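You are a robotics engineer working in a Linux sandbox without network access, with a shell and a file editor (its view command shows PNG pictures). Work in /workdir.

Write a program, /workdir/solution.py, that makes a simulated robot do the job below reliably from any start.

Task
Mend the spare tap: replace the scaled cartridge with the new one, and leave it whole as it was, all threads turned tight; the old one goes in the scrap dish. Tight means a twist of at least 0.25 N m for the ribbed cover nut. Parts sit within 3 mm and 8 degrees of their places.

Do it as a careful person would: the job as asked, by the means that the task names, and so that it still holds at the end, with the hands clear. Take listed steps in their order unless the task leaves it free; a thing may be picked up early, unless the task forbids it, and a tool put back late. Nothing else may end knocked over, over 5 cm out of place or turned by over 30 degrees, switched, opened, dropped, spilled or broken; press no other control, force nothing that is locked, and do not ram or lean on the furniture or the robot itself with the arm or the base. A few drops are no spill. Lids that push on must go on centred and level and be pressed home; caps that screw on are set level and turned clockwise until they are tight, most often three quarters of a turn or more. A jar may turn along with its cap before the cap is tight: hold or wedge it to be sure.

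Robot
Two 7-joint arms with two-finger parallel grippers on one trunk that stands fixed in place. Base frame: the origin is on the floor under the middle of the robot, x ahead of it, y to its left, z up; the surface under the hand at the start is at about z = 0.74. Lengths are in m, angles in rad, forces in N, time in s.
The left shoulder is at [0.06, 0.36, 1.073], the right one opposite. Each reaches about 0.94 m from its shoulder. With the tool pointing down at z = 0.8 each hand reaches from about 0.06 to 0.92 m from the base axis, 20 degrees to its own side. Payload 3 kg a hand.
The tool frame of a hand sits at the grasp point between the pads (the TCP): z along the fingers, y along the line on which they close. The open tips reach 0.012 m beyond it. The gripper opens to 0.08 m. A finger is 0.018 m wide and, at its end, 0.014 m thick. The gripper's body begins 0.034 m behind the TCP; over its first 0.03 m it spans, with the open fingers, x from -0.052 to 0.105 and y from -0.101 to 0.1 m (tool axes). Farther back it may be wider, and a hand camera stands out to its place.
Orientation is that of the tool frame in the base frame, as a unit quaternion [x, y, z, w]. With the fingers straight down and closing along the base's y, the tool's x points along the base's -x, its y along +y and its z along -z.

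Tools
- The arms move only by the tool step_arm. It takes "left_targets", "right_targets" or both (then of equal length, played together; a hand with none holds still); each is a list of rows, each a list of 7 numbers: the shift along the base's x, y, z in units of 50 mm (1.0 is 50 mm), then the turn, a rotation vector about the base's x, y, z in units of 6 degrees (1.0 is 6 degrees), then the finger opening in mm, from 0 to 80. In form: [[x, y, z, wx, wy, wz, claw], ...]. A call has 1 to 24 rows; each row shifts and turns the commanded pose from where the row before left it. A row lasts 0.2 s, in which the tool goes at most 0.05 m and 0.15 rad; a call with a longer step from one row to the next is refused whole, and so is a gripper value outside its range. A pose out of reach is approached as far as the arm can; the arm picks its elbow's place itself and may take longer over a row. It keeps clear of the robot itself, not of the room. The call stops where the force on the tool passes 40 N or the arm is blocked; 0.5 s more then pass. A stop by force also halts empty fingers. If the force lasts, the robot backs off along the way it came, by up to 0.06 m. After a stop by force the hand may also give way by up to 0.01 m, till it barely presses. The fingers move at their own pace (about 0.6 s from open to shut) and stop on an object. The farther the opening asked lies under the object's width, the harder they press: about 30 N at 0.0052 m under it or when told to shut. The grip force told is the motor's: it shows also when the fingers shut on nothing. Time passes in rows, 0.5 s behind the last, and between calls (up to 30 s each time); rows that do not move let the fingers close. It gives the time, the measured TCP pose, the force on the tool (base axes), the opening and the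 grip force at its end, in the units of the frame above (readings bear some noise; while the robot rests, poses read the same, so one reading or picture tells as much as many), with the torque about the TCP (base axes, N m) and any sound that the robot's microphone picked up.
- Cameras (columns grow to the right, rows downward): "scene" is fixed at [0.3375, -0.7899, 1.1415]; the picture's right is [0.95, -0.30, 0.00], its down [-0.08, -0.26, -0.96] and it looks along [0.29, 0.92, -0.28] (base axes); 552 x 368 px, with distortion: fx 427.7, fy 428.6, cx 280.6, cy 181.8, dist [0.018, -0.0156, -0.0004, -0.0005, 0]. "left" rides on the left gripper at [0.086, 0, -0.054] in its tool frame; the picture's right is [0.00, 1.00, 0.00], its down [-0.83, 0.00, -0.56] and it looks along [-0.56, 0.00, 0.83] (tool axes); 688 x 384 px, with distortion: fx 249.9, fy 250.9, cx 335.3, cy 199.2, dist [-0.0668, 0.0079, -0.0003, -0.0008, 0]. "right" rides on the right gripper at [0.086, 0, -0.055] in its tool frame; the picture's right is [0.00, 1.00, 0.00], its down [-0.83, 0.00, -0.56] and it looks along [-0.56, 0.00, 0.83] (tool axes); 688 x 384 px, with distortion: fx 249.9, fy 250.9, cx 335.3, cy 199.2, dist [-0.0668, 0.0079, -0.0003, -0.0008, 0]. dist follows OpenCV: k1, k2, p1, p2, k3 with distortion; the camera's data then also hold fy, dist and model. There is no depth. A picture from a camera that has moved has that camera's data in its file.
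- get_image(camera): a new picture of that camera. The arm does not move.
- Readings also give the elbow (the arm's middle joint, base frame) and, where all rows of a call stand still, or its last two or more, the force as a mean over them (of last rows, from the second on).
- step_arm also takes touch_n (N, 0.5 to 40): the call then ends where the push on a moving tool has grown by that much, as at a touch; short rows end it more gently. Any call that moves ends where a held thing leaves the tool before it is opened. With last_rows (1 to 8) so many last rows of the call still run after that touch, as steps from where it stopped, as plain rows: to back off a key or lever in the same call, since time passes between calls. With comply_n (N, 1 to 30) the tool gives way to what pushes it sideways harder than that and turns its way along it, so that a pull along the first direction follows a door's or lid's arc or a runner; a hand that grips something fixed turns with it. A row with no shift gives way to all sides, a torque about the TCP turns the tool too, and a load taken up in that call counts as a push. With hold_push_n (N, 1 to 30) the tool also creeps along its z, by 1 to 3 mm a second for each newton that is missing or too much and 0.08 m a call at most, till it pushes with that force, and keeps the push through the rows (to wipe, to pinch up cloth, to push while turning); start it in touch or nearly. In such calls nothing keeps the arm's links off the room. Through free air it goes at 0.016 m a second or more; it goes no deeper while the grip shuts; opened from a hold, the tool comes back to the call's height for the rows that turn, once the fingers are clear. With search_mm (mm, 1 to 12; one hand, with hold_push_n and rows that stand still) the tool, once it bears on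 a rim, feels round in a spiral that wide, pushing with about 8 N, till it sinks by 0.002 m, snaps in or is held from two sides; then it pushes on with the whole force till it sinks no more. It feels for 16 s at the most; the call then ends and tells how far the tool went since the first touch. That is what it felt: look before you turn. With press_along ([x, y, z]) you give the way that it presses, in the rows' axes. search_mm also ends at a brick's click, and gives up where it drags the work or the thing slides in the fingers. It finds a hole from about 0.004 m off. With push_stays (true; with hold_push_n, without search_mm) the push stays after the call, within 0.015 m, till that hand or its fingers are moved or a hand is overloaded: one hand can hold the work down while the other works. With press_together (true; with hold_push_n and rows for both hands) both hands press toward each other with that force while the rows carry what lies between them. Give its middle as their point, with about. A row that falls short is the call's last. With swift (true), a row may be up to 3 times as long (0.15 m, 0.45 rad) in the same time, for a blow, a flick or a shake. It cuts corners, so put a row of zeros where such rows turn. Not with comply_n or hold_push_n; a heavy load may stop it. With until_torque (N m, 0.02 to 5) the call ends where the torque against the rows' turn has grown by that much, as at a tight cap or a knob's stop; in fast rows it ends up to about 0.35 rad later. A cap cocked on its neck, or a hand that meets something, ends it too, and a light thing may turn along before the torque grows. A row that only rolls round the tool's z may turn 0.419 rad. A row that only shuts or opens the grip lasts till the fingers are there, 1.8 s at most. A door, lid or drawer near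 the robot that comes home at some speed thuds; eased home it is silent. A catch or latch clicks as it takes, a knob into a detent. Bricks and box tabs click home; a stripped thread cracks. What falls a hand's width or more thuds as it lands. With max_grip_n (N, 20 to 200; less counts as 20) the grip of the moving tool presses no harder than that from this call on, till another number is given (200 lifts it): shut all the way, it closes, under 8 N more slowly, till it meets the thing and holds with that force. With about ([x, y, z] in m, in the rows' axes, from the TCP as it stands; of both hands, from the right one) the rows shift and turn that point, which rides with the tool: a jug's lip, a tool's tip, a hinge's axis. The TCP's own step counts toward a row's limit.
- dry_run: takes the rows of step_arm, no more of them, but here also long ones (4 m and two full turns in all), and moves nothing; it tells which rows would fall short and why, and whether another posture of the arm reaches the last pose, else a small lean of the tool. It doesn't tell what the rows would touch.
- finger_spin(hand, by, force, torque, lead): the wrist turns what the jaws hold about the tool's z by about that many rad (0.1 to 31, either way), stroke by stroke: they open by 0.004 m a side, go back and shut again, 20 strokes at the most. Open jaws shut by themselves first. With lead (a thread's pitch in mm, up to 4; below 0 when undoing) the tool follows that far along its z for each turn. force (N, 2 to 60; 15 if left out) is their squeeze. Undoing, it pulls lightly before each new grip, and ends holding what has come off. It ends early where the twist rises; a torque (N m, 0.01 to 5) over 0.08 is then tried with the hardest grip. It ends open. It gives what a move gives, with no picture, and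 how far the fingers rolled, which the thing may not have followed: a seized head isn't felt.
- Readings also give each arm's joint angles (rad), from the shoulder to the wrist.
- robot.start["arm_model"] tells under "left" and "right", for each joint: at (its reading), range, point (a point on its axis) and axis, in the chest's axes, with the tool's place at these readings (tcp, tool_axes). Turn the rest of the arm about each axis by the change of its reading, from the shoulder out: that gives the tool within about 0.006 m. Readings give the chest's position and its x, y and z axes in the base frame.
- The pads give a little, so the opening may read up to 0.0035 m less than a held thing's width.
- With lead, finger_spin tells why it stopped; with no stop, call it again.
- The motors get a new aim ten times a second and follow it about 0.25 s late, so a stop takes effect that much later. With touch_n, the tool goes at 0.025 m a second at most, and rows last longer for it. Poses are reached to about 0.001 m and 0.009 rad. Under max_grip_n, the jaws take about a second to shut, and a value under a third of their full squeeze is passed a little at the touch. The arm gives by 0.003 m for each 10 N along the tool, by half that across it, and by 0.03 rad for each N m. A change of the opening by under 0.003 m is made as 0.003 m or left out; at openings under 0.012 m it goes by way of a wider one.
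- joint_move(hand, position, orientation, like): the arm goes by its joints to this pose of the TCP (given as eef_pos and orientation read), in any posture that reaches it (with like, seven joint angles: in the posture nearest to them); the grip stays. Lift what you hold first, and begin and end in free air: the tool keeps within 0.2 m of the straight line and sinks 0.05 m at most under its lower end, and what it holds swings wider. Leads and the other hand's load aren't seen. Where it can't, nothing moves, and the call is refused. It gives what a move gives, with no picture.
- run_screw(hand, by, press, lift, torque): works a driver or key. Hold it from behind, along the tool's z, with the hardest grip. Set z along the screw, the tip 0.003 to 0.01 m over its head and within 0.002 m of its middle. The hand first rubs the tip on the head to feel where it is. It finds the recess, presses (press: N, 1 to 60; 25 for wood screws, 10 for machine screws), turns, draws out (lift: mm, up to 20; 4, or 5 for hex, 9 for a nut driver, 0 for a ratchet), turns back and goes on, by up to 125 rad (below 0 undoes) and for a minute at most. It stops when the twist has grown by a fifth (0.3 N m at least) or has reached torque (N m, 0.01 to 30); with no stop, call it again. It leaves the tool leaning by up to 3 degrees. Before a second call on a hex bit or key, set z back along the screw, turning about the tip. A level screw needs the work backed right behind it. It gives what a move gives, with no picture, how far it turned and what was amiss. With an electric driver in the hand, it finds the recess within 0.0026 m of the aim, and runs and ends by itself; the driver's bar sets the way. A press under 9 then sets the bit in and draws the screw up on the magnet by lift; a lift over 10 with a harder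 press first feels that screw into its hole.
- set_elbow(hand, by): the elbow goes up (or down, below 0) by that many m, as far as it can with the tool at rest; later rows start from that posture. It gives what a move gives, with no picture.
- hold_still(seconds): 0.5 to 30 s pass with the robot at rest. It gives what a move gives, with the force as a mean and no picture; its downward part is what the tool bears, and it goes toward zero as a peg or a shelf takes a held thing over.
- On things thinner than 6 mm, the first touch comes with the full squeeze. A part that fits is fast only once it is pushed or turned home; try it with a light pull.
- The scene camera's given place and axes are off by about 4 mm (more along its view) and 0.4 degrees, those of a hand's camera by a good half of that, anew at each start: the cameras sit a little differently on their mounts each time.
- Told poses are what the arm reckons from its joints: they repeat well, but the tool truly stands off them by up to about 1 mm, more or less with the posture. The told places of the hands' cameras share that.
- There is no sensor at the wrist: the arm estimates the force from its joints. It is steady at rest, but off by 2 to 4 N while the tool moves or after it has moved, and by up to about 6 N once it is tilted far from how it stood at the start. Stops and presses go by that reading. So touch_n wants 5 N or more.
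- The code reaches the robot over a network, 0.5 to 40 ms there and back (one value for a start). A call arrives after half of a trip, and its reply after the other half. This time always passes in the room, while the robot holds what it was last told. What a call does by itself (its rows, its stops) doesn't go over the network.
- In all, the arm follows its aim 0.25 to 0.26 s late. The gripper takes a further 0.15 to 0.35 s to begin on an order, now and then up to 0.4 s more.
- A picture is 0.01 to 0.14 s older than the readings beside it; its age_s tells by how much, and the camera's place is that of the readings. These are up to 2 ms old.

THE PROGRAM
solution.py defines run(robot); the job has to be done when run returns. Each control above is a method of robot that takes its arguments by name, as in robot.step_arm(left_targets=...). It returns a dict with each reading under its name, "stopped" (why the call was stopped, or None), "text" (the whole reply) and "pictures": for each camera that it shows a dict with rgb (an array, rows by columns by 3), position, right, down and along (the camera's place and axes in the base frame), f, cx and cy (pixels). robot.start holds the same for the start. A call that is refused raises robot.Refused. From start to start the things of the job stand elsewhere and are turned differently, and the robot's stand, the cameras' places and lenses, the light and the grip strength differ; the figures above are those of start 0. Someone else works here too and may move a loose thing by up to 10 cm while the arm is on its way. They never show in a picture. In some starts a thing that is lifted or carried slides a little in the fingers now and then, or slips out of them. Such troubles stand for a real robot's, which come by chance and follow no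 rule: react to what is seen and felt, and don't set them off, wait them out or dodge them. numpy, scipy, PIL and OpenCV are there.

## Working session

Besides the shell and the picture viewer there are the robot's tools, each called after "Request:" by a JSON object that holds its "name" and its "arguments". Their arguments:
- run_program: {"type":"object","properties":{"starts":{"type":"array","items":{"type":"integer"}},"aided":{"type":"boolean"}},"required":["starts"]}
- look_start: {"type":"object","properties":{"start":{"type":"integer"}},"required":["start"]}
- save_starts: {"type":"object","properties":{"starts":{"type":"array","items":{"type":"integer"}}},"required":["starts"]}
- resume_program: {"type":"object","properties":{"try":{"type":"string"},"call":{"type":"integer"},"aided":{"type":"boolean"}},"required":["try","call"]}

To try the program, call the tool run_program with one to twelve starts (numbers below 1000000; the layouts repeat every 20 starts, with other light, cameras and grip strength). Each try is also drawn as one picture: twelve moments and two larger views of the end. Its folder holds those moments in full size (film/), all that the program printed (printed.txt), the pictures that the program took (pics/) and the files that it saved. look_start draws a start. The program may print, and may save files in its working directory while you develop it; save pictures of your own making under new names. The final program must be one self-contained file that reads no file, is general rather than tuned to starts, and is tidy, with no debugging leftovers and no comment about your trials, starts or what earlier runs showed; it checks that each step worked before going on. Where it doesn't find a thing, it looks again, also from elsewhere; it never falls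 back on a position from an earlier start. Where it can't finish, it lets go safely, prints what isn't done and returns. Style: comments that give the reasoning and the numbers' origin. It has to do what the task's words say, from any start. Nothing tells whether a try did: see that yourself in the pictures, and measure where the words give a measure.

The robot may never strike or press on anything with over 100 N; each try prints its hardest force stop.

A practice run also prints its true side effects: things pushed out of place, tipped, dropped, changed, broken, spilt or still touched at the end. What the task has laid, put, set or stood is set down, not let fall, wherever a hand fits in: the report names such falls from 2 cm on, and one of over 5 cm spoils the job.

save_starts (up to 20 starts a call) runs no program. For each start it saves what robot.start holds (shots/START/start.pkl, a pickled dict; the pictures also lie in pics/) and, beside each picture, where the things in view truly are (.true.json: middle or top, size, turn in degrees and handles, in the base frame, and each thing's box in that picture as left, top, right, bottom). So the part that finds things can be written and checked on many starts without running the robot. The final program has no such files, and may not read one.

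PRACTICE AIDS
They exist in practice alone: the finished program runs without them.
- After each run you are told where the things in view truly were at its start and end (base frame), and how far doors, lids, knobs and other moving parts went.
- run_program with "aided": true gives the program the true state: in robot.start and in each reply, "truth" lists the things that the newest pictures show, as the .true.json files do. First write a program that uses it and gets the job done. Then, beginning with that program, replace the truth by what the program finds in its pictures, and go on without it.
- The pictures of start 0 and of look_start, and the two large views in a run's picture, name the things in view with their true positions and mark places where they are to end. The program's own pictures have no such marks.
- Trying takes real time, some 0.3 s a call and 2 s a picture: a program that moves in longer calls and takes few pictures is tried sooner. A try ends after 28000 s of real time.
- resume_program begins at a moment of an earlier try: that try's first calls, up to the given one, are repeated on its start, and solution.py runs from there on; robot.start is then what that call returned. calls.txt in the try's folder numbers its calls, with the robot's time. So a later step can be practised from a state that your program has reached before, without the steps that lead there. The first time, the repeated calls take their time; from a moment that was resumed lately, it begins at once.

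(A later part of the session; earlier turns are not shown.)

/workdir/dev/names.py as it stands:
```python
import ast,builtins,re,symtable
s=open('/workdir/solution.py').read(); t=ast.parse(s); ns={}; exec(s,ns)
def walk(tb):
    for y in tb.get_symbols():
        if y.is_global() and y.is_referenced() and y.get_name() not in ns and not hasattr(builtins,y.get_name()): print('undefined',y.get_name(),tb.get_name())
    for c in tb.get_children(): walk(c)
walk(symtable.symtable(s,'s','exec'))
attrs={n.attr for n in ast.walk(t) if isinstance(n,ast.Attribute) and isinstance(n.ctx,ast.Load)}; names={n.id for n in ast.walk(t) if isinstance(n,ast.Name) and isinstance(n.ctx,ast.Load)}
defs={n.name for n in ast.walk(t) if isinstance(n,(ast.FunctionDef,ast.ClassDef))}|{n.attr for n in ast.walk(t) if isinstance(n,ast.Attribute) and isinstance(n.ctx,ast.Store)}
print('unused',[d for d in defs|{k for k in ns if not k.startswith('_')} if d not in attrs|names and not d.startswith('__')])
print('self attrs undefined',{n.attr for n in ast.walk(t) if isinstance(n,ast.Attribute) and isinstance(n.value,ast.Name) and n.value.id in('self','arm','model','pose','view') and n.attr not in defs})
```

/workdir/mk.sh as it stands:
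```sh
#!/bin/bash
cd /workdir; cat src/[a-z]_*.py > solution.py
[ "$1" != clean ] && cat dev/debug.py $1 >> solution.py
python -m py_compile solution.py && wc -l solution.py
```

Request:
{"name": "run_program", "arguments": {"starts": [260,261,262,263,264,265,266,267,268,269]}}

```text
start 260: the program ran to its end; ended at 692 s after 434 calls; force stops 0; side effects: none; picture: runs/058_start260/film.png
truly, at the start (base frame, m): new cartridge middle [0.637, 0.151, 0.774], turned -74.0 degrees; ribbed cover nut middle [0.618, -0.076, 0.852], turned -90.0 degrees; tap handle middle [0.579, -0.076, 0.892], turned -90.0 degrees; scrap dish top [0.588, -0.225, 0.744], turned 74.0 degrees; swan-neck spout middle [0.45, 0.286, 0.833], turned -90.0 degrees; filter housing middle [0.653, 0.219, 0.8], turned 90.0 degrees; filter housing middle [0.603, 0.309, 0.8], turned 90.0 degrees; filter housing middle [0.723, 0.309, 0.8], turned 90.0 degrees; inlet elbow middle [0.486, 0.336, 0.769], turned -90.0 degrees; vent stopper middle [0.478, 0.384, 0.764], turned -90.0 degrees; fitting stand middle [0.478, 0.334, 0.752], turned -90.0 degrees
truly, at the end (base frame, m): new cartridge middle [0.616, -0.075, 0.859], turned -89.0 degrees; ribbed cover nut middle [0.618, -0.076, 0.852], turned -53.0 degrees; tap handle middle [0.579, -0.076, 0.892], turned -89.0 degrees; scaled cartridge middle [0.571, -0.245, 0.778], turned -123.0 degrees; scrap dish top [0.588, -0.225, 0.744], turned 74.0 degrees; swan-neck spout middle [0.45, 0.286, 0.833], turned -90.0 degrees; vent stopper middle [0.478, 0.384, 0.764], turned -90.0 degrees; flow knob middle [0.478, 0.479, 0.75], turned 90.0 degrees; sealing ring middle [0.478, 0.616, 0.758], turned 90.0 degrees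; inlet elbow middle [0.486, 0.336, 0.769], turned -90.0 degrees
The cover nut stands a twist of 0.59 N m.
The tap is mended.

start 261: the program ran to its end; ended at 748 s after 513 calls; force stops 0; side effects: none; picture: runs/058_start261/film.png
truly, at the start (base frame, m): new cartridge middle [0.566, 0.173, 0.774], turned -93.0 degrees; ribbed cover nut middle [0.468, 0.074, 0.852], turned -90.0 degrees; tap handle middle [0.429, 0.074, 0.892], turned -90.0 degrees; scrap dish top [0.324, 0.173, 0.744], turned 143.0 degrees; filter housing middle [0.503, 0.369, 0.8], turned 90.0 degrees; swan-neck spout middle [0.3, 0.436, 0.833], turned -90.0 degrees; filter housing middle [0.453, 0.459, 0.8], turned 90.0 degrees; filter housing middle [0.573, 0.459, 0.8], turned 90.0 degrees
truly, at the end (base frame, m): ribbed cover nut middle [0.468, 0.074, 0.852], turned 140.0 degrees; tap handle middle [0.429, 0.074, 0.892], turned -89.0 degrees; scaled cartridge middle [0.322, 0.174, 0.778], turned -95.0 degrees; scrap dish top [0.325, 0.173, 0.744], turned 143.0 degrees; swan-neck spout middle [0.3, 0.436, 0.833], turned -90.0 degrees; filter housing middle [0.453, 0.459, 0.8], turned 90.0 degrees; filter housing middle [0.503, 0.369, 0.8], turned 90.0 degrees; red tea towel middle [0.478, -0.514, 0.763], its own corners [[0.444, -0.43, 0.741], [0.386, -0.519, 0.742], [0.445, -0.635, 0.754], [0.613, -0.434, 0.741]], 19% lying open; filter housing middle [0.573, 0.459, 0.8], turned 90.0 degrees
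The scaled cartridge has slipped from the fingers.
The cover nut could not be taken where it had been seen.
The cover nut stands a twist of 0.86 N m.
The handle has slipped from the fingers.
The tap is mended.

start 262: the program ran to its end; ended at 664 s after 424 calls; force stops 1, the hardest at 40 N; side effects: none; picture: runs/058_start262/film.png
truly, at the start (base frame, m): new cartridge middle [0.286, 0.084, 0.774], turned -57.0 degrees; ribbed cover nut middle [0.468, 0.074, 0.852], turned -90.0 degrees; tap handle middle [0.429, 0.074, 0.892], turned -90.0 degrees; scrap dish top [0.374, -0.054, 0.744], turned 109.0 degrees; filter housing middle [0.503, 0.369, 0.8], turned 90.0 degrees; scrap dish middle [0.374, -0.054, 0.751], turned -71.0 degrees; leaflet middle [0.751, 0.104, 0.873], turned -92.0 degrees; filter housing middle [0.573, 0.459, 0.8], turned 90.0 degrees; filter housing middle [0.453, 0.459, 0.8], turned 90.0 degrees
truly, at the end (base frame, m): ribbed cover nut middle [0.468, 0.074, 0.852], turned -125.0 degrees; tap handle middle [0.429, 0.074, 0.892], turned -89.0 degrees; scaled cartridge middle [0.374, -0.052, 0.778], turned -143.0 degrees; scrap dish top [0.374, -0.054, 0.744], turned 109.0 degrees; swan-neck spout middle [0.3, 0.436, 0.833], turned -90.0 degrees; filter housing middle [0.453, 0.459, 0.8], turned 90.0 degrees; filter housing middle [0.503, 0.369, 0.8], turned 90.0 degrees; red tea towel middle [0.478, -0.514, 0.763], its own corners [[0.444, -0.43, 0.741], [0.385, -0.519, 0.742], [0.445, -0.635, 0.754], [0.613, -0.434, 0.741]], 19% lying open; filter housing middle [0.573, 0.459, 0.8], turned 90.0 degrees
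The cover nut stands a twist of 0.65 N m.
The tap is mended.

start 263: the program ran to its end; ended at 651 s after 403 calls; force stops 0; side effects: none; picture: runs/058_start263/film.png
truly, at the start (base frame, m): new cartridge middle [0.383, 0.121, 0.774], turned 32.0 degrees; ribbed cover nut middle [0.468, -0.076, 0.852], turned -90.0 degrees; tap handle middle [0.429, -0.076, 0.892], turned -90.0 degrees; scrap dish top [0.343, -0.226, 0.744], turned 101.0 degrees; filter housing middle [0.503, 0.219, 0.8], turned 90.0 degrees; filter housing middle [0.573, 0.309, 0.8], turned 90.0 degrees; filter housing middle [0.453, 0.309, 0.8], turned 90.0 degrees; leaflet middle [0.726, -0.048, 0.873], turned -77.0 degrees
truly, at the end (base frame, m): new cartridge middle [0.466, -0.076, 0.859], turned -90.0 degrees; ribbed cover nut middle [0.468, -0.076, 0.852], turned 96.0 degrees; tap handle middle [0.429, -0.076, 0.892], turned -90.0 degrees; scaled cartridge middle [0.338, -0.227, 0.778], turned -125.0 degrees; scrap dish top [0.343, -0.226, 0.744], turned 101.0 degrees; swan-neck spout middle [0.3, 0.286, 0.833], turned -90.0 degrees; vent stopper middle [0.328, 0.384, 0.764], turned -90.0 degrees; flow knob middle [0.328, 0.479, 0.75], turned 90.0 degrees; filter housing middle [0.453, 0.309, 0.8], turned 90.0 degrees; inlet elbow middle [0.336, 0.336, 0.769], turned -90.0 degrees; sealing ring middle [0.328, 0.616, 0.758], turned 90.0 degrees; fitting stand middle [0.328, 0.334, 0.752], turned -90.0 degrees; red tea towel middle [0.478, -0.664, 0.763], its own corners [[0.444, -0.58, 0.741], [0.386, -0.669, 0.742], [0.445, -0.785, 0.754], [0.613, -0.584, 0.741]], 19% lying open; sealing ring middle [0.328, 0.704, 0.758], turned 90.0 degrees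; filter housing middle [0.573, 0.309, 0.8], turned 90.0 degrees
The cover nut stands a twist of 0.65 N m.
The tap is mended.

start 264: the program ran to its end; ended at 667 s after 417 calls; force stops 0; side effects: none; picture: runs/058_start264/film.png
truly, at the start (base frame, m): new cartridge middle [0.61, -0.088, 0.774], turned 40.0 degrees; ribbed cover nut middle [0.468, -0.026, 0.852], turned -90.0 degrees; tap handle middle [0.429, -0.026, 0.892], turned -90.0 degrees; scrap dish top [0.339, -0.123, 0.744], turned -102.0 degrees; filter housing middle [0.503, 0.269, 0.8], turned 90.0 degrees; filter housing middle [0.453, 0.359, 0.8], turned 90.0 degrees; filter housing middle [0.573, 0.359, 0.8], turned 90.0 degrees; swan-neck spout middle [0.3, 0.336, 0.833], turned -90.0 degrees; inlet elbow middle [0.336, 0.386, 0.769], turned -90.0 degrees
truly, at the end (base frame, m): new cartridge middle [0.467, -0.025, 0.859], turned -92.0 degrees; ribbed cover nut middle [0.468, -0.026, 0.852], turned 61.0 degrees; tap handle middle [0.429, -0.025, 0.892], turned -91.0 degrees; scaled cartridge middle [0.34, -0.122, 0.778], turned -50.0 degrees; scrap dish top [0.339, -0.123, 0.744], turned -102.0 degrees; swan-neck spout middle [0.3, 0.336, 0.833], turned -90.0 degrees; filter housing middle [0.453, 0.359, 0.8], turned 90.0 degrees; vent stopper middle [0.328, 0.434, 0.764], turned -90.0 degrees; inlet elbow middle [0.336, 0.386, 0.769], turned -90.0 degrees; flow knob middle [0.328, 0.529, 0.75], turned 90.0 degrees; fitting stand middle [0.328, 0.384, 0.752], turned -90.0 degrees; red tea towel middle [0.478, -0.614, 0.763], its own corners [[0.444, -0.53, 0.741], [0.386, -0.619, 0.742], [0.445, -0.735, 0.754], [0.613, -0.534, 0.741]], 19%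 lying open; sealing ring middle [0.328, 0.666, 0.758], turned 90.0 degrees; filter housing middle [0.573, 0.359, 0.8], turned 90.0 degrees; filter housing middle [0.503, 0.269, 0.8], turned 90.0 degrees
The cover nut stands a twist of 0.61 N m.
The tap is mended.

start 265: the program ran to its end; ended at 612 s after 392 calls; force stops 0; side effects: none; picture: runs/058_start265/film.png
truly, at the start (base frame, m): new cartridge middle [0.569, 0.125, 0.774], turned 126.0 degrees; ribbed cover nut middle [0.518, -0.026, 0.852], turned -90.0 degrees; tap handle middle [0.479, -0.026, 0.892], turned -90.0 degrees; scrap dish top [0.44, -0.17, 0.744], turned 95.0 degrees; filter housing middle [0.553, 0.269, 0.8], turned 90.0 degrees; filter housing middle [0.623, 0.359, 0.8], turned 90.0 degrees; filter housing middle [0.503, 0.359, 0.8], turned 90.0 degrees; scrap dish middle [0.44, -0.17, 0.751], turned -85.0 degrees; swan-neck spout middle [0.35, 0.336, 0.833], turned -90.0 degrees
truly, at the end (base frame, m): ribbed cover nut middle [0.518, -0.026, 0.852], turned 85.0 degrees; tap handle middle [0.479, -0.026, 0.892], turned -89.0 degrees; scaled cartridge middle [0.438, -0.167, 0.778], turned -144.0 degrees; scrap dish top [0.44, -0.17, 0.744], turned 95.0 degrees; swan-neck spout middle [0.35, 0.336, 0.833], turned -90.0 degrees; vent stopper middle [0.378, 0.434, 0.764], turned -90.0 degrees; inlet elbow middle [0.386, 0.386, 0.769], turned -90.0 degrees; filter housing middle [0.503, 0.359, 0.8], turned 90.0 degrees; flow knob middle [0.378, 0.529, 0.75], turned 90.0 degrees; fitting stand middle [0.378, 0.384, 0.752], turned -90.0 degrees; sealing ring middle [0.378, 0.666, 0.758], turned 90.0 degrees; red tea towel middle [0.528, -0.614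, 0.763], its own corners [[0.494, -0.53, 0.741], [0.436, -0.619, 0.742], [0.495, -0.735, 0.754], [0.663, -0.534, 0.741]], 19% lying open
The cover nut stands a twist of 0.70 N m.
The tap is mended.

start 266: the program ran to its end; ended at 624 s after 394 calls; force stops 0; side effects: none; picture: runs/058_start266/film.png
truly, at the start (base frame, m): new cartridge middle [0.578, 0.025, 0.774], turned 161.0 degrees; ribbed cover nut middle [0.468, 0.074, 0.852], turned -90.0 degrees; tap handle middle [0.429, 0.074, 0.892], turned -90.0 degrees; scrap dish top [0.385, -0.072, 0.744], turned 94.0 degrees; filter housing middle [0.503, 0.369, 0.8], turned 90.0 degrees; filter housing middle [0.453, 0.459, 0.8], turned 90.0 degrees; filter housing middle [0.573, 0.459, 0.8], turned 90.0 degrees; swan-neck spout middle [0.3, 0.436, 0.833], turned -90.0 degrees; leaflet middle [0.765, 0.095, 0.873], turned -84.0 degrees; inlet elbow middle [0.336, 0.486, 0.769], turned -90.0 degrees
truly, at the end (base frame, m): ribbed cover nut middle [0.468, 0.074, 0.852], turned 24.0 degrees; tap handle middle [0.429, 0.074, 0.892], turned -90.0 degrees; scaled cartridge middle [0.385, -0.07, 0.778], turned -128.0 degrees; scrap dish top [0.385, -0.072, 0.744], turned 94.0 degrees; swan-neck spout middle [0.3, 0.436, 0.833], turned -90.0 degrees; filter housing middle [0.453, 0.459, 0.8], turned 90.0 degrees; inlet elbow middle [0.336, 0.486, 0.769], turned -90.0 degrees; filter housing middle [0.503, 0.369, 0.8], turned 90.0 degrees; fitting stand middle [0.328, 0.484, 0.752], turned -90.0 degrees; red tea towel middle [0.478, -0.514, 0.763], its own corners [[0.444, -0.43, 0.741], [0.386, -0.519, 0.742], [0.445, -0.635, 0.754], [0.613, -0.434, 0.741]], 19% lying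 open; filter housing middle [0.573, 0.459, 0.8], turned 90.0 degrees
The cover nut stands a twist of 0.91 N m.
The tap is mended.

start 267: the program ran to its end; ended at 646 s after 410 calls; force stops 1, the hardest at 40 N; side effects: none; picture: runs/058_start267/film.png
truly, at the start (base frame, m): new cartridge middle [0.381, 0.079, 0.774], turned -109.0 degrees; ribbed cover nut middle [0.468, -0.126, 0.852], turned -90.0 degrees; tap handle middle [0.429, -0.126, 0.892], turned -90.0 degrees; scrap dish top [0.417, -0.269, 0.744], turned 63.0 degrees; filter housing middle [0.503, 0.169, 0.8], turned 90.0 degrees; filter housing middle [0.573, 0.259, 0.8], turned 90.0 degrees; scrap dish middle [0.417, -0.269, 0.751], turned -117.0 degrees
truly, at the end (base frame, m): ribbed cover nut middle [0.468, -0.126, 0.852], turned -122.0 degrees; tap handle middle [0.429, -0.127, 0.892], turned -89.0 degrees; scaled cartridge middle [0.418, -0.271, 0.778], turned -167.0 degrees; scrap dish top [0.417, -0.269, 0.744], turned 63.0 degrees; sealing ring middle [0.328, 0.566, 0.758], turned 90.0 degrees; flow knob middle [0.328, 0.429, 0.75], turned 90.0 degrees; swan-neck spout middle [0.3, 0.236, 0.833], turned -90.0 degrees; vent stopper middle [0.328, 0.334, 0.764], turned -90.0 degrees; sealing ring middle [0.328, 0.654, 0.758], turned 90.0 degrees; filter housing middle [0.453, 0.259, 0.8], turned 90.0 degrees; inlet elbow middle [0.336, 0.286, 0.769], turned -90.0 degrees; ring rest middle [0.328, 0.654, 0.748], turned -90.0 degrees
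The cover nut stands a twist of 0.92 N m.
The tap is mended.

start 268: the program ran to its end; ended at 716 s after 456 calls; force stops 0; side effects: none; picture: runs/058_start268/film.png
truly, at the start (base frame, m): new cartridge middle [0.306, 0.135, 0.774], turned -70.0 degrees; ribbed cover nut middle [0.468, 0.024, 0.852], turned -90.0 degrees; tap handle middle [0.429, 0.024, 0.892], turned -90.0 degrees; scrap dish top [0.321, -0.018, 0.744], turned 74.0 degrees; filter housing middle [0.503, 0.319, 0.8], turned 90.0 degrees; filter housing middle [0.453, 0.409, 0.8], turned 90.0 degrees; filter housing middle [0.573, 0.409, 0.8], turned 90.0 degrees; swan-neck spout middle [0.3, 0.386, 0.833], turned -90.0 degrees
truly, at the end (base frame, m): ribbed cover nut middle [0.468, 0.024, 0.852], turned 3.0 degrees; tap handle middle [0.43, 0.024, 0.891], turned -90.0 degrees; scaled cartridge middle [0.319, -0.016, 0.778], turned -101.0 degrees; scrap dish top [0.321, -0.018, 0.744], turned 74.0 degrees; swan-neck spout middle [0.3, 0.386, 0.833], turned -90.0 degrees; filter housing middle [0.453, 0.409, 0.8], turned 90.0 degrees; inlet elbow middle [0.336, 0.436, 0.769], turned -90.0 degrees; vent stopper middle [0.328, 0.484, 0.764], turned -90.0 degrees; flow knob middle [0.328, 0.579, 0.75], turned 90.0 degrees; fitting stand middle [0.328, 0.434, 0.752], turned -90.0 degrees; red tea towel middle [0.478, -0.564, 0.763], its own corners [[0.444, -0.48, 0.741], [0.386, -0.569, 0.742], [0.445, -0.685, 0.754], [0.613, -0.484, 0.741]], 19% lying open; filter housing middle [0.503, 0.319, 0.8], turned 90.0 degrees; filter housing middle [0.573, 0.409, 0.8], turned 90.0 degrees; sealing ring middle [0.328, 0.716, 0.758], turned 90.0 degrees
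The handle has slipped from the fingers.
The new cartridge has slipped from the fingers.
The cover nut stands a twist of 0.61 N m.
The tap is mended.

start 269: the program ran to its end; ended at 636 s after 400 calls; force stops 1, the hardest at 40 N; side effects: none; picture: runs/058_start269/film.png
truly, at the start (base frame, m): new cartridge middle [0.328, 0.042, 0.774], turned 45.0 degrees; ribbed cover nut middle [0.468, 0.074, 0.852], turned -90.0 degrees; tap handle middle [0.429, 0.074, 0.892], turned -90.0 degrees; scrap dish top [0.374, -0.077, 0.744], turned 106.0 degrees; leaflet middle [0.723, 0.145, 0.873], turned -74.0 degrees; filter housing middle [0.503, 0.369, 0.8], turned 90.0 degrees; filter housing middle [0.573, 0.459, 0.8], turned 90.0 degrees; filter housing middle [0.453, 0.459, 0.8], turned 90.0 degrees; swan-neck spout middle [0.3, 0.436, 0.833], turned -90.0 degrees; scrap dish middle [0.374, -0.077, 0.751], turned -74.0 degrees
truly, at the end (base frame, m): ribbed cover nut middle [0.468, 0.074, 0.852], turned 180.0 degrees; tap handle middle [0.429, 0.073, 0.892], turned -89.0 degrees; scaled cartridge middle [0.373, -0.076, 0.778], turned -130.0 degrees; scrap dish top [0.374, -0.077, 0.744], turned 106.0 degrees; swan-neck spout middle [0.3, 0.436, 0.833], turned -90.0 degrees; filter housing middle [0.453, 0.459, 0.8], turned 90.0 degrees; inlet elbow middle [0.336, 0.486, 0.769], turned -90.0 degrees; filter housing middle [0.503, 0.369, 0.8], turned 90.0 degrees; fitting stand middle [0.328, 0.484, 0.752], turned -90.0 degrees; red tea towel middle [0.478, -0.514, 0.763], its own corners [[0.444, -0.43, 0.741], [0.385, -0.519, 0.742], [0.445, -0.635, 0.754], [0.613, -0.434, 0.741]], 19% lying open; filter housing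 middle [0.573, 0.459, 0.8], turned 90.0 degrees; flow knob middle [0.328, 0.629, 0.75], turned 90.0 degrees
The cover nut stands a twist of 0.75 N m.
The tap is mended.
```

```bash
cd /workdir && for s in 262 267 269; do echo == $s; grep -B3 -A2 'limit' runs/058_start$s/log.txt | sed 's/the force on the tool passed its limit at/LIMIT/; s/(the readings are from after.* \[/[/; s/  */ /g' | cut -c1-150; done; N=3 dev/S 260 261 263 264 265 266 268 | cut -c1-140
```

```text
== 262
 635 ~~ left [468.3 74.4 960.8 0.8 0.2] E [0.1352, 0.319, 1.388] J [-0.688, 0.031, 1.297, 2.37, -0.033, 0.763, 0.646] 
 642 lower([468. 74.4 907.3 0.5 0. ]) -> True @[468.3 74.3 917.3 0.3 0.1] F[-0.7, -1.7, 0.3] T0.01 op0.0 g27.5
 644 << heard: snap
 644 << stopped stopped in row 3 (left hand): LIMIT 40 N [0.4687, 0.0737, 0.9164]
 644 feel(handle, 25) -> 0.002 
 646 ~~ left [467.7 74.2 959.5 0.3 -0.1] E [0.1359, 0.3199, 1.3881] J [-0.705, 0.035, 1.316, 2.374, -0.047, 0.756, 0.651] 
== 267
 614 work_in([ 467.4 -126.5 887.8 0.3 -0.1], 0.003) -> 0.0011 
 618 ~~ right [ 467.8 -126.5 961. 0.5 -0.2] E [0.1028, -0.3149, 1.394] J [-0.145, -0.089, 0.667, 2.466, 0.079, 0.744, 0.454] 
 625 lower([ 467.7 -126.5 907.3 0.3 0. ]) -> True @[ 468.3 -126.1 917.4 0.2 0.1] F[1.5, -1.7, 0.5] T0.02 op0.0 g32.9
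 626 << stopped stopped in row 3 (right hand): LIMIT 40 N [0.4684, -0.126, 0.9158]
 627 feel(handle, 25) -> 0.0021 
 628 ~~ right [ 468. -125.9 959.7 0.2 0. ] E [0.1063, -0.315, 1.3931] J [-0.134, -0.082, 0.656, 2.463, 0.073, 0.745, 0.464] 
== 269
 74 ~~ left [468.3 72.8 957.8 0.6 0.2] E [0.1441, 0.327, 1.387] J [-0.71, 0.07, 1.323, 2.367, -0.094, 0.761, 0.691] 
 82 lower([468.4 73.4 888. 0.5 0. ], 8) -> False @[468.6 73.3 887.3 0.5 -0.3] F[-0.3, -1.3, -0.8] T0.19 op65.9 g0.0
 85 << heard: pop
 85 << stopped stopped in row 1 (left hand): LIMIT 40 N [0.4681, 0.0742, 0.8887]
 85 grip(0.044) -> True @[468.1 74.2 888.7 0.6 0. ] F[1.2, -2.3, -1.5] T0.02 op42.6 g43.8
 86 -> True 
== 260 692s l0.0) The tap is mended.
   c 0.3; s 0.6; wi 0.2; n 0.5; c 6.3; tw 0.59 ; c 0.2; wi 1.4; h 2.1; h 0.9; 687 0.0; 
== 261 748s l0.0) The tap is mended.
 277 << stopped stopped in row 6 (left hand): the held thing left the tool [0.4672, 0.0732, 0.9295]
 277 !! pick Slipped()
 646 << stopped stopped in row 4 (left hand): the held thing left the tool [0.4756, 0.2323, 0.8733]
   c 0.5; s 0.5; s 0.9; s 0.2; wi 1.9; n 0.6; c 6.4; tw 0.86 ; c 0.4; h -5.8; wi 1.2; h 1.9; h 0.7; 731 0.0; 
== 263 651s l0.0) The tap is mended.
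   c 0.2; s 1.0; wi 5.9; n 0.8; c 6.2; tw 0.65 ; c 0.3; wi 1.4; h 2.3; h 0.8; 647 0.0; 
== 264 667s l0.0) The tap is mended.
 271 !! reach right hand out of reach, approached as far as the arm can: row 1
   c 0.2; s 0.3; wi 0.4; n 0.5; c 6.4; tw 0.61 ; c 0.2; wi 1.6; h 1.9; h 0.9; 663 0.0; 
== 265 612s l0.0) The tap is mended.
   c 0.3; s 0.6; wi 0.4; n 0.5; c 6.4; tw 0.7 ; c 0.3; wi 0.8; h 2.0; h 0.8; 607 0.0; 
== 266 624s l0.0) The tap is mended.
   c 0.5; s 0.9; wi 0.5; n 0.7; c 6.7; tw 0.91 ; c 0.4; wi 1.0; h 2.4; h 0.9; 620 0.0; 
== 268 716s l0.0) The tap is mended.
 87 << stopped stopped in row 5 (left hand): the held thing left the tool [0.4671, 0.0246, 0.9254]
 87 !! pick Slipped()
 354 << stopped stopped in row 4 (left hand): the held thing left the tool [0.307, 0.1355, 0.896]
   h 2.3; c 0.6; s 0.9; n -8.9; wi 0.8; n 0.8; c 6.6; tw 0.61 ; c 0.4; wi 1.0; h 2.3; h -0.1; 694 0.0; 
```

```bash
cd /workdir && ./mk.sh clean && cmp solution.py dev/final_5.py && awk 'length>120' solution.py; python3 dev/names.py; grep -n -i -E 'debug|trial|start [0-9]|pickle|truth|TODO|earlier run|\bopen\(.[a-z/]*\.' solution.py
```

```text
1694 solution.py
unused ['run']
self attrs undefined set()
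```

Request:
{"name": "run_program", "arguments": {"starts": [270,271,272,273,274,275,276,277,278,279]}}

```text
start 270: the program ran to its end; ended at 745 s after 501 calls; force stops 0; side effects: none; picture: runs/059_start270/film.png
truly, at the start (base frame, m): new cartridge middle [0.381, 0.062, 0.774], turned -88.0 degrees; ribbed cover nut middle [0.518, 0.024, 0.852], turned -90.0 degrees; tap handle middle [0.479, 0.024, 0.892], turned -90.0 degrees; scrap dish top [0.467, -0.12, 0.744], turned 73.0 degrees; filter housing middle [0.553, 0.319, 0.8], turned 90.0 degrees; filter housing middle [0.623, 0.409, 0.8], turned 90.0 degrees; filter housing middle [0.503, 0.409, 0.8], turned 90.0 degrees; swan-neck spout middle [0.35, 0.386, 0.833], turned -90.0 degrees; scrap dish middle [0.467, -0.12, 0.751], turned -107.0 degrees; leaflet middle [0.723, 0.042, 0.873], turned -89.0 degrees; inlet elbow middle [0.386, 0.436, 0.769], turned -90.0 degrees
truly, at the end (base frame, m): ribbed cover nut middle [0.518, 0.024, 0.852], turned -154.0 degrees; tap handle middle [0.479, 0.023, 0.892], turned -89.0 degrees; scaled cartridge middle [0.467, -0.117, 0.778], turned -170.0 degrees; scrap dish top [0.467, -0.12, 0.744], turned 73.0 degrees; swan-neck spout middle [0.35, 0.386, 0.833], turned -90.0 degrees; inlet elbow middle [0.386, 0.436, 0.769], turned -90.0 degrees; filter housing middle [0.503, 0.409, 0.8], turned 90.0 degrees; flow knob middle [0.378, 0.579, 0.75], turned 90.0 degrees; fitting stand middle [0.378, 0.434, 0.752], turned -90.0 degrees; red tea towel middle [0.528, -0.564, 0.763], its own corners [[0.494, -0.48, 0.741], [0.435, -0.569, 0.742], [0.495, -0.685, 0.754], [0.663, -0.484, 0.741]], 19% lying open; filter housing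 middle [0.553, 0.319, 0.8], turned 90.0 degrees; filter housing middle [0.623, 0.409, 0.8], turned 90.0 degrees; sealing ring middle [0.378, 0.716, 0.758], turned 90.0 degrees
The cover nut stands a twist of 0.69 N m.
The tap is mended.

start 271: the program ran to its end; ended at 786 s after 509 calls; force stops 0; side effects: none; picture: runs/059_start271/film.png
truly, at the start (base frame, m): new cartridge middle [0.661, 0.044, 0.774], turned -160.0 degrees; ribbed cover nut middle [0.618, 0.124, 0.852], turned -90.0 degrees; tap handle middle [0.579, 0.124, 0.892], turned -90.0 degrees; scrap dish top [0.519, 0.021, 0.744], turned 55.0 degrees; swan-neck spout middle [0.45, 0.486, 0.833], turned -90.0 degrees; filter housing middle [0.653, 0.419, 0.8], turned 90.0 degrees; filter housing middle [0.603, 0.509, 0.8], turned 90.0 degrees; filter housing middle [0.723, 0.509, 0.8], turned 90.0 degrees; inlet elbow middle [0.486, 0.536, 0.769], turned -90.0 degrees; fitting stand middle [0.478, 0.534, 0.752], turned -90.0 degrees; vent stopper middle [0.478, 0.584, 0.764], turned -90.0 degrees; leaflet middle [0.833, 0.221, 0.873], turned -86.0 degrees
truly, at the end (base frame, m): ribbed cover nut middle [0.618, 0.124, 0.852], turned -95.0 degrees; tap handle middle [0.579, 0.124, 0.892], turned -89.0 degrees; scaled cartridge middle [0.518, 0.022, 0.778], turned -7.0 degrees; scrap dish top [0.519, 0.021, 0.744], turned 55.0 degrees; swan-neck spout middle [0.45, 0.486, 0.833], turned -90.0 degrees; inlet elbow middle [0.486, 0.536, 0.769], turned -90.0 degrees; vent stopper middle [0.478, 0.584, 0.764], turned -90.0 degrees; filter housing middle [0.603, 0.509, 0.8], turned 90.0 degrees; fitting stand middle [0.478, 0.534, 0.752], turned -90.0 degrees
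The cover nut stands a twist of 0.76 N m.
The tap is mended.

start 272: the program ran to its end; ended at 1119 s after 699 calls; force stops 2, the hardest at 40 N; side effects: none; picture: runs/059_start272/film.png
truly, at the start (base frame, m): new cartridge middle [0.576, 0.117, 0.774], turned 125.0 degrees; ribbed cover nut middle [0.518, -0.076, 0.852], turned -90.0 degrees; tap handle middle [0.479, -0.076, 0.892], turned -90.0 degrees; scrap dish top [0.418, 0.053, 0.744], turned -91.0 degrees; filter housing middle [0.623, 0.309, 0.8], turned 90.0 degrees; filter housing middle [0.553, 0.219, 0.8], turned 90.0 degrees; filter housing middle [0.503, 0.309, 0.8], turned 90.0 degrees; swan-neck spout middle [0.35, 0.286, 0.833], turned -90.0 degrees; fitting stand middle [0.378, 0.334, 0.752], turned -90.0 degrees; leaflet middle [0.797, 0.564, 0.873], turned -90.0 degrees; leaflet middle [0.805, -0.027, 0.873], turned -81.0 degrees
truly, at the end (base frame, m): new cartridge middle [0.591, 0.102, 0.774], turned -127.0 degrees; ribbed cover nut middle [0.518, -0.076, 0.852], turned 78.0 degrees; tap handle middle [0.479, -0.077, 0.892], turned -89.0 degrees; scaled cartridge middle [0.415, 0.056, 0.778], turned -86.0 degrees; scrap dish top [0.418, 0.054, 0.744], turned -91.0 degrees; swan-neck spout middle [0.35, 0.286, 0.833], turned -90.0 degrees; filter housing middle [0.503, 0.309, 0.8], turned 90.0 degrees; fitting stand middle [0.378, 0.334, 0.752], turned -90.0 degrees
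The cover nut could not be taken where it had been seen.
The cover nut could not be taken where it had been seen.
The cover nut could not be taken where it had been seen.
The cover nut could not be taken where it had been seen.
The cover nut has slipped from the fingers.
The hand did not get where it was sent.
The cover nut stands a twist of 0.63 N m.
The tap is mended.

start 273: the program ran to its end; ended at 1058 s after 687 calls; force stops 1, the hardest at 40 N; side effects: none; picture: runs/059_start273/film.png
truly, at the start (base frame, m): new cartridge middle [0.534, 0.207, 0.774], turned 178.0 degrees; ribbed cover nut middle [0.468, 0.024, 0.852], turned -90.0 degrees; tap handle middle [0.429, 0.024, 0.892], turned -90.0 degrees; scrap dish top [0.391, -0.122, 0.744], turned 56.0 degrees; filter housing middle [0.503, 0.319, 0.8], turned 90.0 degrees; filter housing middle [0.573, 0.409, 0.8], turned 90.0 degrees; filter housing middle [0.453, 0.409, 0.8], turned 90.0 degrees; swan-neck spout middle [0.3, 0.386, 0.833], turned -90.0 degrees; scrap dish middle [0.391, -0.122, 0.751], turned -124.0 degrees; leaflet middle [0.747, 0.116, 0.873], turned -81.0 degrees
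truly, at the end (base frame, m): ribbed cover nut middle [0.468, 0.024, 0.852], turned 80.0 degrees; tap handle middle [0.429, 0.024, 0.892], turned -90.0 degrees; scaled cartridge middle [0.389, -0.12, 0.778], turned -146.0 degrees; scrap dish top [0.391, -0.122, 0.744], turned 56.0 degrees; swan-neck spout middle [0.3, 0.386, 0.833], turned -90.0 degrees; filter housing middle [0.453, 0.409, 0.8], turned 90.0 degrees; inlet elbow middle [0.336, 0.436, 0.769], turned -90.0 degrees; flow knob middle [0.328, 0.579, 0.75], turned 90.0 degrees; fitting stand middle [0.328, 0.434, 0.752], turned -90.0 degrees; red tea towel middle [0.478, -0.564, 0.763], its own corners [[0.444, -0.48, 0.741], [0.386, -0.569, 0.742], [0.445, -0.685, 0.754], [0.613, -0.484, 0.741]], 19% lying open; filter housing middle [0.503, 0.319, 0.8], turned 90.0 degrees; filter housing middle [0.573, 0.409, 0.8], turned 90.0 degrees; sealing ring middle [0.328, 0.716, 0.758], turned 90.0 degrees
The handle has slipped from the fingers.
The cover nut stands a twist of 0.88 N m.
The handle has slipped from the fingers.
The tap is mended.

start 274: the program ran to its end; ended at 642 s after 394 calls; force stops 0; side effects: none; picture: runs/059_start274/film.png
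truly, at the start (base frame, m): new cartridge middle [0.334, -0.126, 0.774], turned 129.0 degrees; ribbed cover nut middle [0.518, -0.126, 0.852], turned -90.0 degrees; tap handle middle [0.479, -0.126, 0.892], turned -90.0 degrees; scrap dish top [0.398, -0.237, 0.744], turned 101.0 degrees; swan-neck spout middle [0.35, 0.236, 0.833], turned -90.0 degrees; filter housing middle [0.553, 0.169, 0.8], turned 90.0 degrees; filter housing middle [0.503, 0.259, 0.8], turned 90.0 degrees; inlet elbow middle [0.386, 0.286, 0.769], turned -90.0 degrees
truly, at the end (base frame, m): ribbed cover nut middle [0.518, -0.126, 0.852], turned 173.0 degrees; tap handle middle [0.479, -0.126, 0.892], turned -90.0 degrees; scaled cartridge middle [0.398, -0.24, 0.778], turned -41.0 degrees; scrap dish top [0.398, -0.237, 0.744], turned 101.0 degrees; sealing ring middle [0.378, 0.566, 0.758], turned 90.0 degrees; flow knob middle [0.378, 0.429, 0.75], turned 90.0 degrees; swan-neck spout middle [0.35, 0.236, 0.833], turned -90.0 degrees; vent stopper middle [0.378, 0.334, 0.764], turned -90.0 degrees; sealing ring middle [0.378, 0.654, 0.758], turned 90.0 degrees; inlet elbow middle [0.386, 0.286, 0.769], turned -90.0 degrees; ring rest middle [0.378, 0.654, 0.748], turned -90.0 degrees; filter housing middle [0.503, 0.259, 0.8], turned 90.0 degrees
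The cover nut stands a twist of 0.48 N m.
The tap is mended.

start 275: the program ran to its end; ended at 725 s after 452 calls; force stops 0; side effects: none; picture: runs/059_start275/film.png
truly, at the start (base frame, m): new cartridge middle [0.536, 0.085, 0.774], turned 143.0 degrees; ribbed cover nut middle [0.518, -0.076, 0.852], turned -90.0 degrees; tap handle middle [0.479, -0.076, 0.892], turned -90.0 degrees; scrap dish top [0.397, -0.054, 0.744], turned 13.0 degrees; filter housing middle [0.553, 0.219, 0.8], turned 90.0 degrees; filter housing middle [0.623, 0.309, 0.8], turned 90.0 degrees; filter housing middle [0.503, 0.309, 0.8], turned 90.0 degrees; leaflet middle [0.683, -0.063, 0.873], turned -92.0 degrees; swan-neck spout middle [0.35, 0.286, 0.833], turned -90.0 degrees; scrap dish middle [0.397, -0.054, 0.751], turned -167.0 degrees
truly, at the end (base frame, m): ribbed cover nut middle [0.518, -0.076, 0.852], turned 175.0 degrees; tap handle middle [0.479, -0.076, 0.892], turned -90.0 degrees; scaled cartridge middle [0.395, -0.054, 0.778], turned -51.0 degrees; scrap dish top [0.397, -0.054, 0.744], turned 13.0 degrees; swan-neck spout middle [0.35, 0.286, 0.833], turned -90.0 degrees; filter housing middle [0.503, 0.309, 0.8], turned 90.0 degrees; fitting stand middle [0.378, 0.334, 0.752], turned -90.0 degrees
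The cover nut has slipped from the fingers.
The cover nut has slipped from the fingers.
The cover nut stands a twist of 0.71 N m.
The tap is mended.

start 276: the program ran to its end; ended at 676 s after 438 calls; force stops 0; side effects: none; picture: runs/059_start276/film.png
truly, at the start (base frame, m): new cartridge middle [0.365, 0.194, 0.774], turned 21.0 degrees; ribbed cover nut middle [0.468, 0.024, 0.852], turned -90.0 degrees; tap handle middle [0.429, 0.024, 0.892], turned -90.0 degrees; scrap dish top [0.351, -0.071, 0.744], turned 104.0 degrees; filter housing middle [0.503, 0.319, 0.8], turned 90.0 degrees; filter housing middle [0.573, 0.409, 0.8], turned 90.0 degrees; filter housing middle [0.453, 0.409, 0.8], turned 90.0 degrees; swan-neck spout middle [0.3, 0.386, 0.833], turned -90.0 degrees; leaflet middle [0.713, 0.066, 0.873], turned -91.0 degrees; inlet elbow middle [0.336, 0.436, 0.769], turned -90.0 degrees; scrap dish middle [0.351, -0.071, 0.751], turned -76.0 degrees; vent stopper middle [0.328, 0.484, 0.764], turned -90.0 degrees; fitting stand middle [0.328, 0.434, 0.752], turned -90.0 degrees
truly, at the end (base frame, m): ribbed cover nut middle [0.468, 0.024, 0.852], turned 160.0 degrees; tap handle middle [0.429, 0.023, 0.892], turned -89.0 degrees; scaled cartridge middle [0.351, -0.072, 0.778], turned -26.0 degrees; scrap dish top [0.351, -0.071, 0.744], turned 104.0 degrees; swan-neck spout middle [0.3, 0.386, 0.833], turned -90.0 degrees; filter housing middle [0.453, 0.409, 0.8], turned 90.0 degrees; inlet elbow middle [0.336, 0.436, 0.769], turned -90.0 degrees; vent stopper middle [0.328, 0.484, 0.764], turned -90.0 degrees; flow knob middle [0.328, 0.579, 0.75], turned 90.0 degrees; fitting stand middle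 [0.328, 0.434, 0.752], turned -90.0 degrees; red tea towel middle [0.478, -0.564, 0.763], its own corners [[0.444, -0.48, 0.741], [0.385, -0.569, 0.742], [0.445, -0.685, 0.754], [0.613, -0.484, 0.741]], 19% lying open; filter housing middle [0.503, 0.319, 0.8], turned 90.0 degrees; filter housing middle [0.573, 0.409, 0.8], turned 90.0 degrees; sealing ring middle [0.328, 0.716, 0.758], turned 90.0 degrees
The cover nut stands a twist of 0.54 N m.
The handle has slipped from the fingers.
The tap is mended.

start 277: the program ran to its end; ended at 652 s after 411 calls; force stops 0; side effects: none; picture: runs/059_start277/film.png
truly, at the start (base frame, m): new cartridge middle [0.375, -0.062, 0.774], turned -156.0 degrees; ribbed cover nut middle [0.468, -0.126, 0.852], turned -90.0 degrees; tap handle middle [0.429, -0.126, 0.892], turned -90.0 degrees; scrap dish top [0.354, -0.221, 0.744], turned 102.0 degrees; swan-neck spout middle [0.3, 0.236, 0.833], turned -90.0 degrees; filter housing middle [0.503, 0.169, 0.8], turned 90.0 degrees; filter housing middle [0.453, 0.259, 0.8], turned 90.0 degrees
truly, at the end (base frame, m): ribbed cover nut middle [0.468, -0.126, 0.852], turned -73.0 degrees; tap handle middle [0.429, -0.126, 0.892], turned -90.0 degrees; scaled cartridge middle [0.357, -0.22, 0.778], turned -156.0 degrees; scrap dish top [0.354, -0.221, 0.744], turned 102.0 degrees; flow knob middle [0.328, 0.429, 0.75], turned 90.0 degrees; swan-neck spout middle [0.3, 0.236, 0.833], turned -90.0 degrees; vent stopper middle [0.328, 0.334, 0.764], turned -90.0 degrees; sealing ring middle [0.328, 0.654, 0.758], turned 90.0 degrees; filter housing middle [0.453, 0.259, 0.8], turned 90.0 degrees; inlet elbow middle [0.336, 0.286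, 0.769], turned -90.0 degrees; ring rest middle [0.328, 0.654, 0.748], turned -90.0 degrees
The cover nut stands a twist of 0.55 N m.
The tap is mended.

start 278: the program ran to its end; ended at 645 s after 415 calls; force stops 0; side effects: none; picture: runs/059_start278/film.png
truly, at the start (base frame, m): new cartridge middle [0.523, 0.207, 0.774], turned 128.0 degrees; ribbed cover nut middle [0.568, 0.024, 0.852], turned -90.0 degrees; tap handle middle [0.529, 0.024, 0.892], turned -90.0 degrees; scrap dish top [0.411, -0.111, 0.744], turned 103.0 degrees; filter housing middle [0.603, 0.319, 0.8], turned 90.0 degrees; filter housing middle [0.553, 0.409, 0.8], turned 90.0 degrees; swan-neck spout middle [0.4, 0.386, 0.833], turned -90.0 degrees; filter housing middle [0.673, 0.409, 0.8], turned 90.0 degrees; inlet elbow middle [0.436, 0.436, 0.769], turned -90.0 degrees; vent stopper middle [0.428, 0.484, 0.764], turned -90.0 degrees; fitting stand middle [0.428, 0.434, 0.752], turned -90.0 degrees; scrap dish middle [0.411, -0.111, 0.751], turned -77.0 degrees
truly, at the end (base frame, m): ribbed cover nut middle [0.568, 0.024, 0.852], turned 57.0 degrees; tap handle middle [0.529, 0.023, 0.892], turned -88.0 degrees; scaled cartridge middle [0.409, -0.111, 0.778], turned -84.0 degrees; scrap dish top [0.411, -0.111, 0.744], turned 103.0 degrees; swan-neck spout middle [0.4, 0.386, 0.833], turned -90.0 degrees; inlet elbow middle [0.436, 0.436, 0.769], turned -90.0 degrees; vent stopper middle [0.428, 0.484, 0.764], turned -90.0 degrees; filter housing middle [0.553, 0.409, 0.8], turned 90.0 degrees; flow knob middle [0.428, 0.579, 0.75], turned 90.0 degrees; fitting stand middle [0.428, 0.434, 0.752], turned -90.0 degrees
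The new cartridge could not be taken where it had been seen.
The cover nut stands a twist of 0.65 N m.
The tap is mended.

start 279: the program ran to its end; ended at 673 s after 435 calls; force stops 0; side effects: none; picture: runs/059_start279/film.png
truly, at the start (base frame, m): new cartridge middle [0.592, -0.02, 0.774], turned -127.0 degrees; ribbed cover nut middle [0.468, 0.024, 0.852], turned -90.0 degrees; tap handle middle [0.429, 0.024, 0.892], turned -90.0 degrees; scrap dish top [0.335, -0.074, 0.744], turned 125.0 degrees; filter housing middle [0.503, 0.319, 0.8], turned 90.0 degrees; leaflet middle [0.762, 0.021, 0.873], turned -94.0 degrees; filter housing middle [0.573, 0.409, 0.8], turned 90.0 degrees; filter housing middle [0.453, 0.409, 0.8], turned 90.0 degrees
truly, at the end (base frame, m): new cartridge middle [0.467, 0.024, 0.859], turned -90.0 degrees; ribbed cover nut middle [0.468, 0.024, 0.852], turned 134.0 degrees; tap handle middle [0.429, 0.024, 0.892], turned -90.0 degrees; scaled cartridge middle [0.335, -0.075, 0.778], turned -89.0 degrees; scrap dish top [0.335, -0.074, 0.744], turned 125.0 degrees; swan-neck spout middle [0.3, 0.386, 0.833], turned -90.0 degrees; filter housing middle [0.453, 0.409, 0.8], turned 90.0 degrees; inlet elbow middle [0.336, 0.436, 0.769], turned -90.0 degrees; vent stopper middle [0.328, 0.484, 0.764], turned -90.0 degrees; flow knob middle [0.328, 0.579, 0.75], turned 90.0 degrees; fitting stand middle [0.328, 0.434, 0.752], turned -90.0 degrees; red tea towel middle [0.478, -0.564, 0.763], its own corners [[0.444, -0.48, 0.741], [0.385, -0.569, 0.742], [0.445, -0.685, 0.754], [0.613, -0.484, 0.741]], 19% lying open; filter housing middle [0.503, 0.319, 0.8], turned 90.0 degrees; filter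 housing middle [0.573, 0.409, 0.8], turned 90.0 degrees; sealing ring middle [0.328, 0.716, 0.758], turned 90.0 degrees
The handle has slipped from the fingers.
The cover nut stands a twist of 0.89 N m.
The tap is mended.
```

```bash
cd /workdir; ls runs/059_start272; cat runs/059_start272/printed.txt; ls runs/059_start272/film; wc -l src/*.py
```

```text
calls.txt
film
film.png
pics
printed.txt
solution.py
The cover nut could not be taken where it had been seen.
The cover nut could not be taken where it had been seen.
The cover nut could not be taken where it had been seen.
The cover nut could not be taken where it had been seen.
The cover nut has slipped from the fingers.
The hand did not get where it was sent.
The cover nut stands a twist of 0.63 N m.
The tap is mended.
00_0s.png
01_45s.png
02_79s.png
03_117s.png
04_172s.png
05_242s.png
06_377s.png
07_536s.png
08_700s.png
09_818s.png
10_961s.png
11_1119s.png
  108 src/a_head.py
  201 src/b_view.py
  263 src/c_model.py
   81 src/d_map.py
  234 src/e_arm.py
  452 src/f_bench.py
  355 src/g_job.py
 1694 total
```

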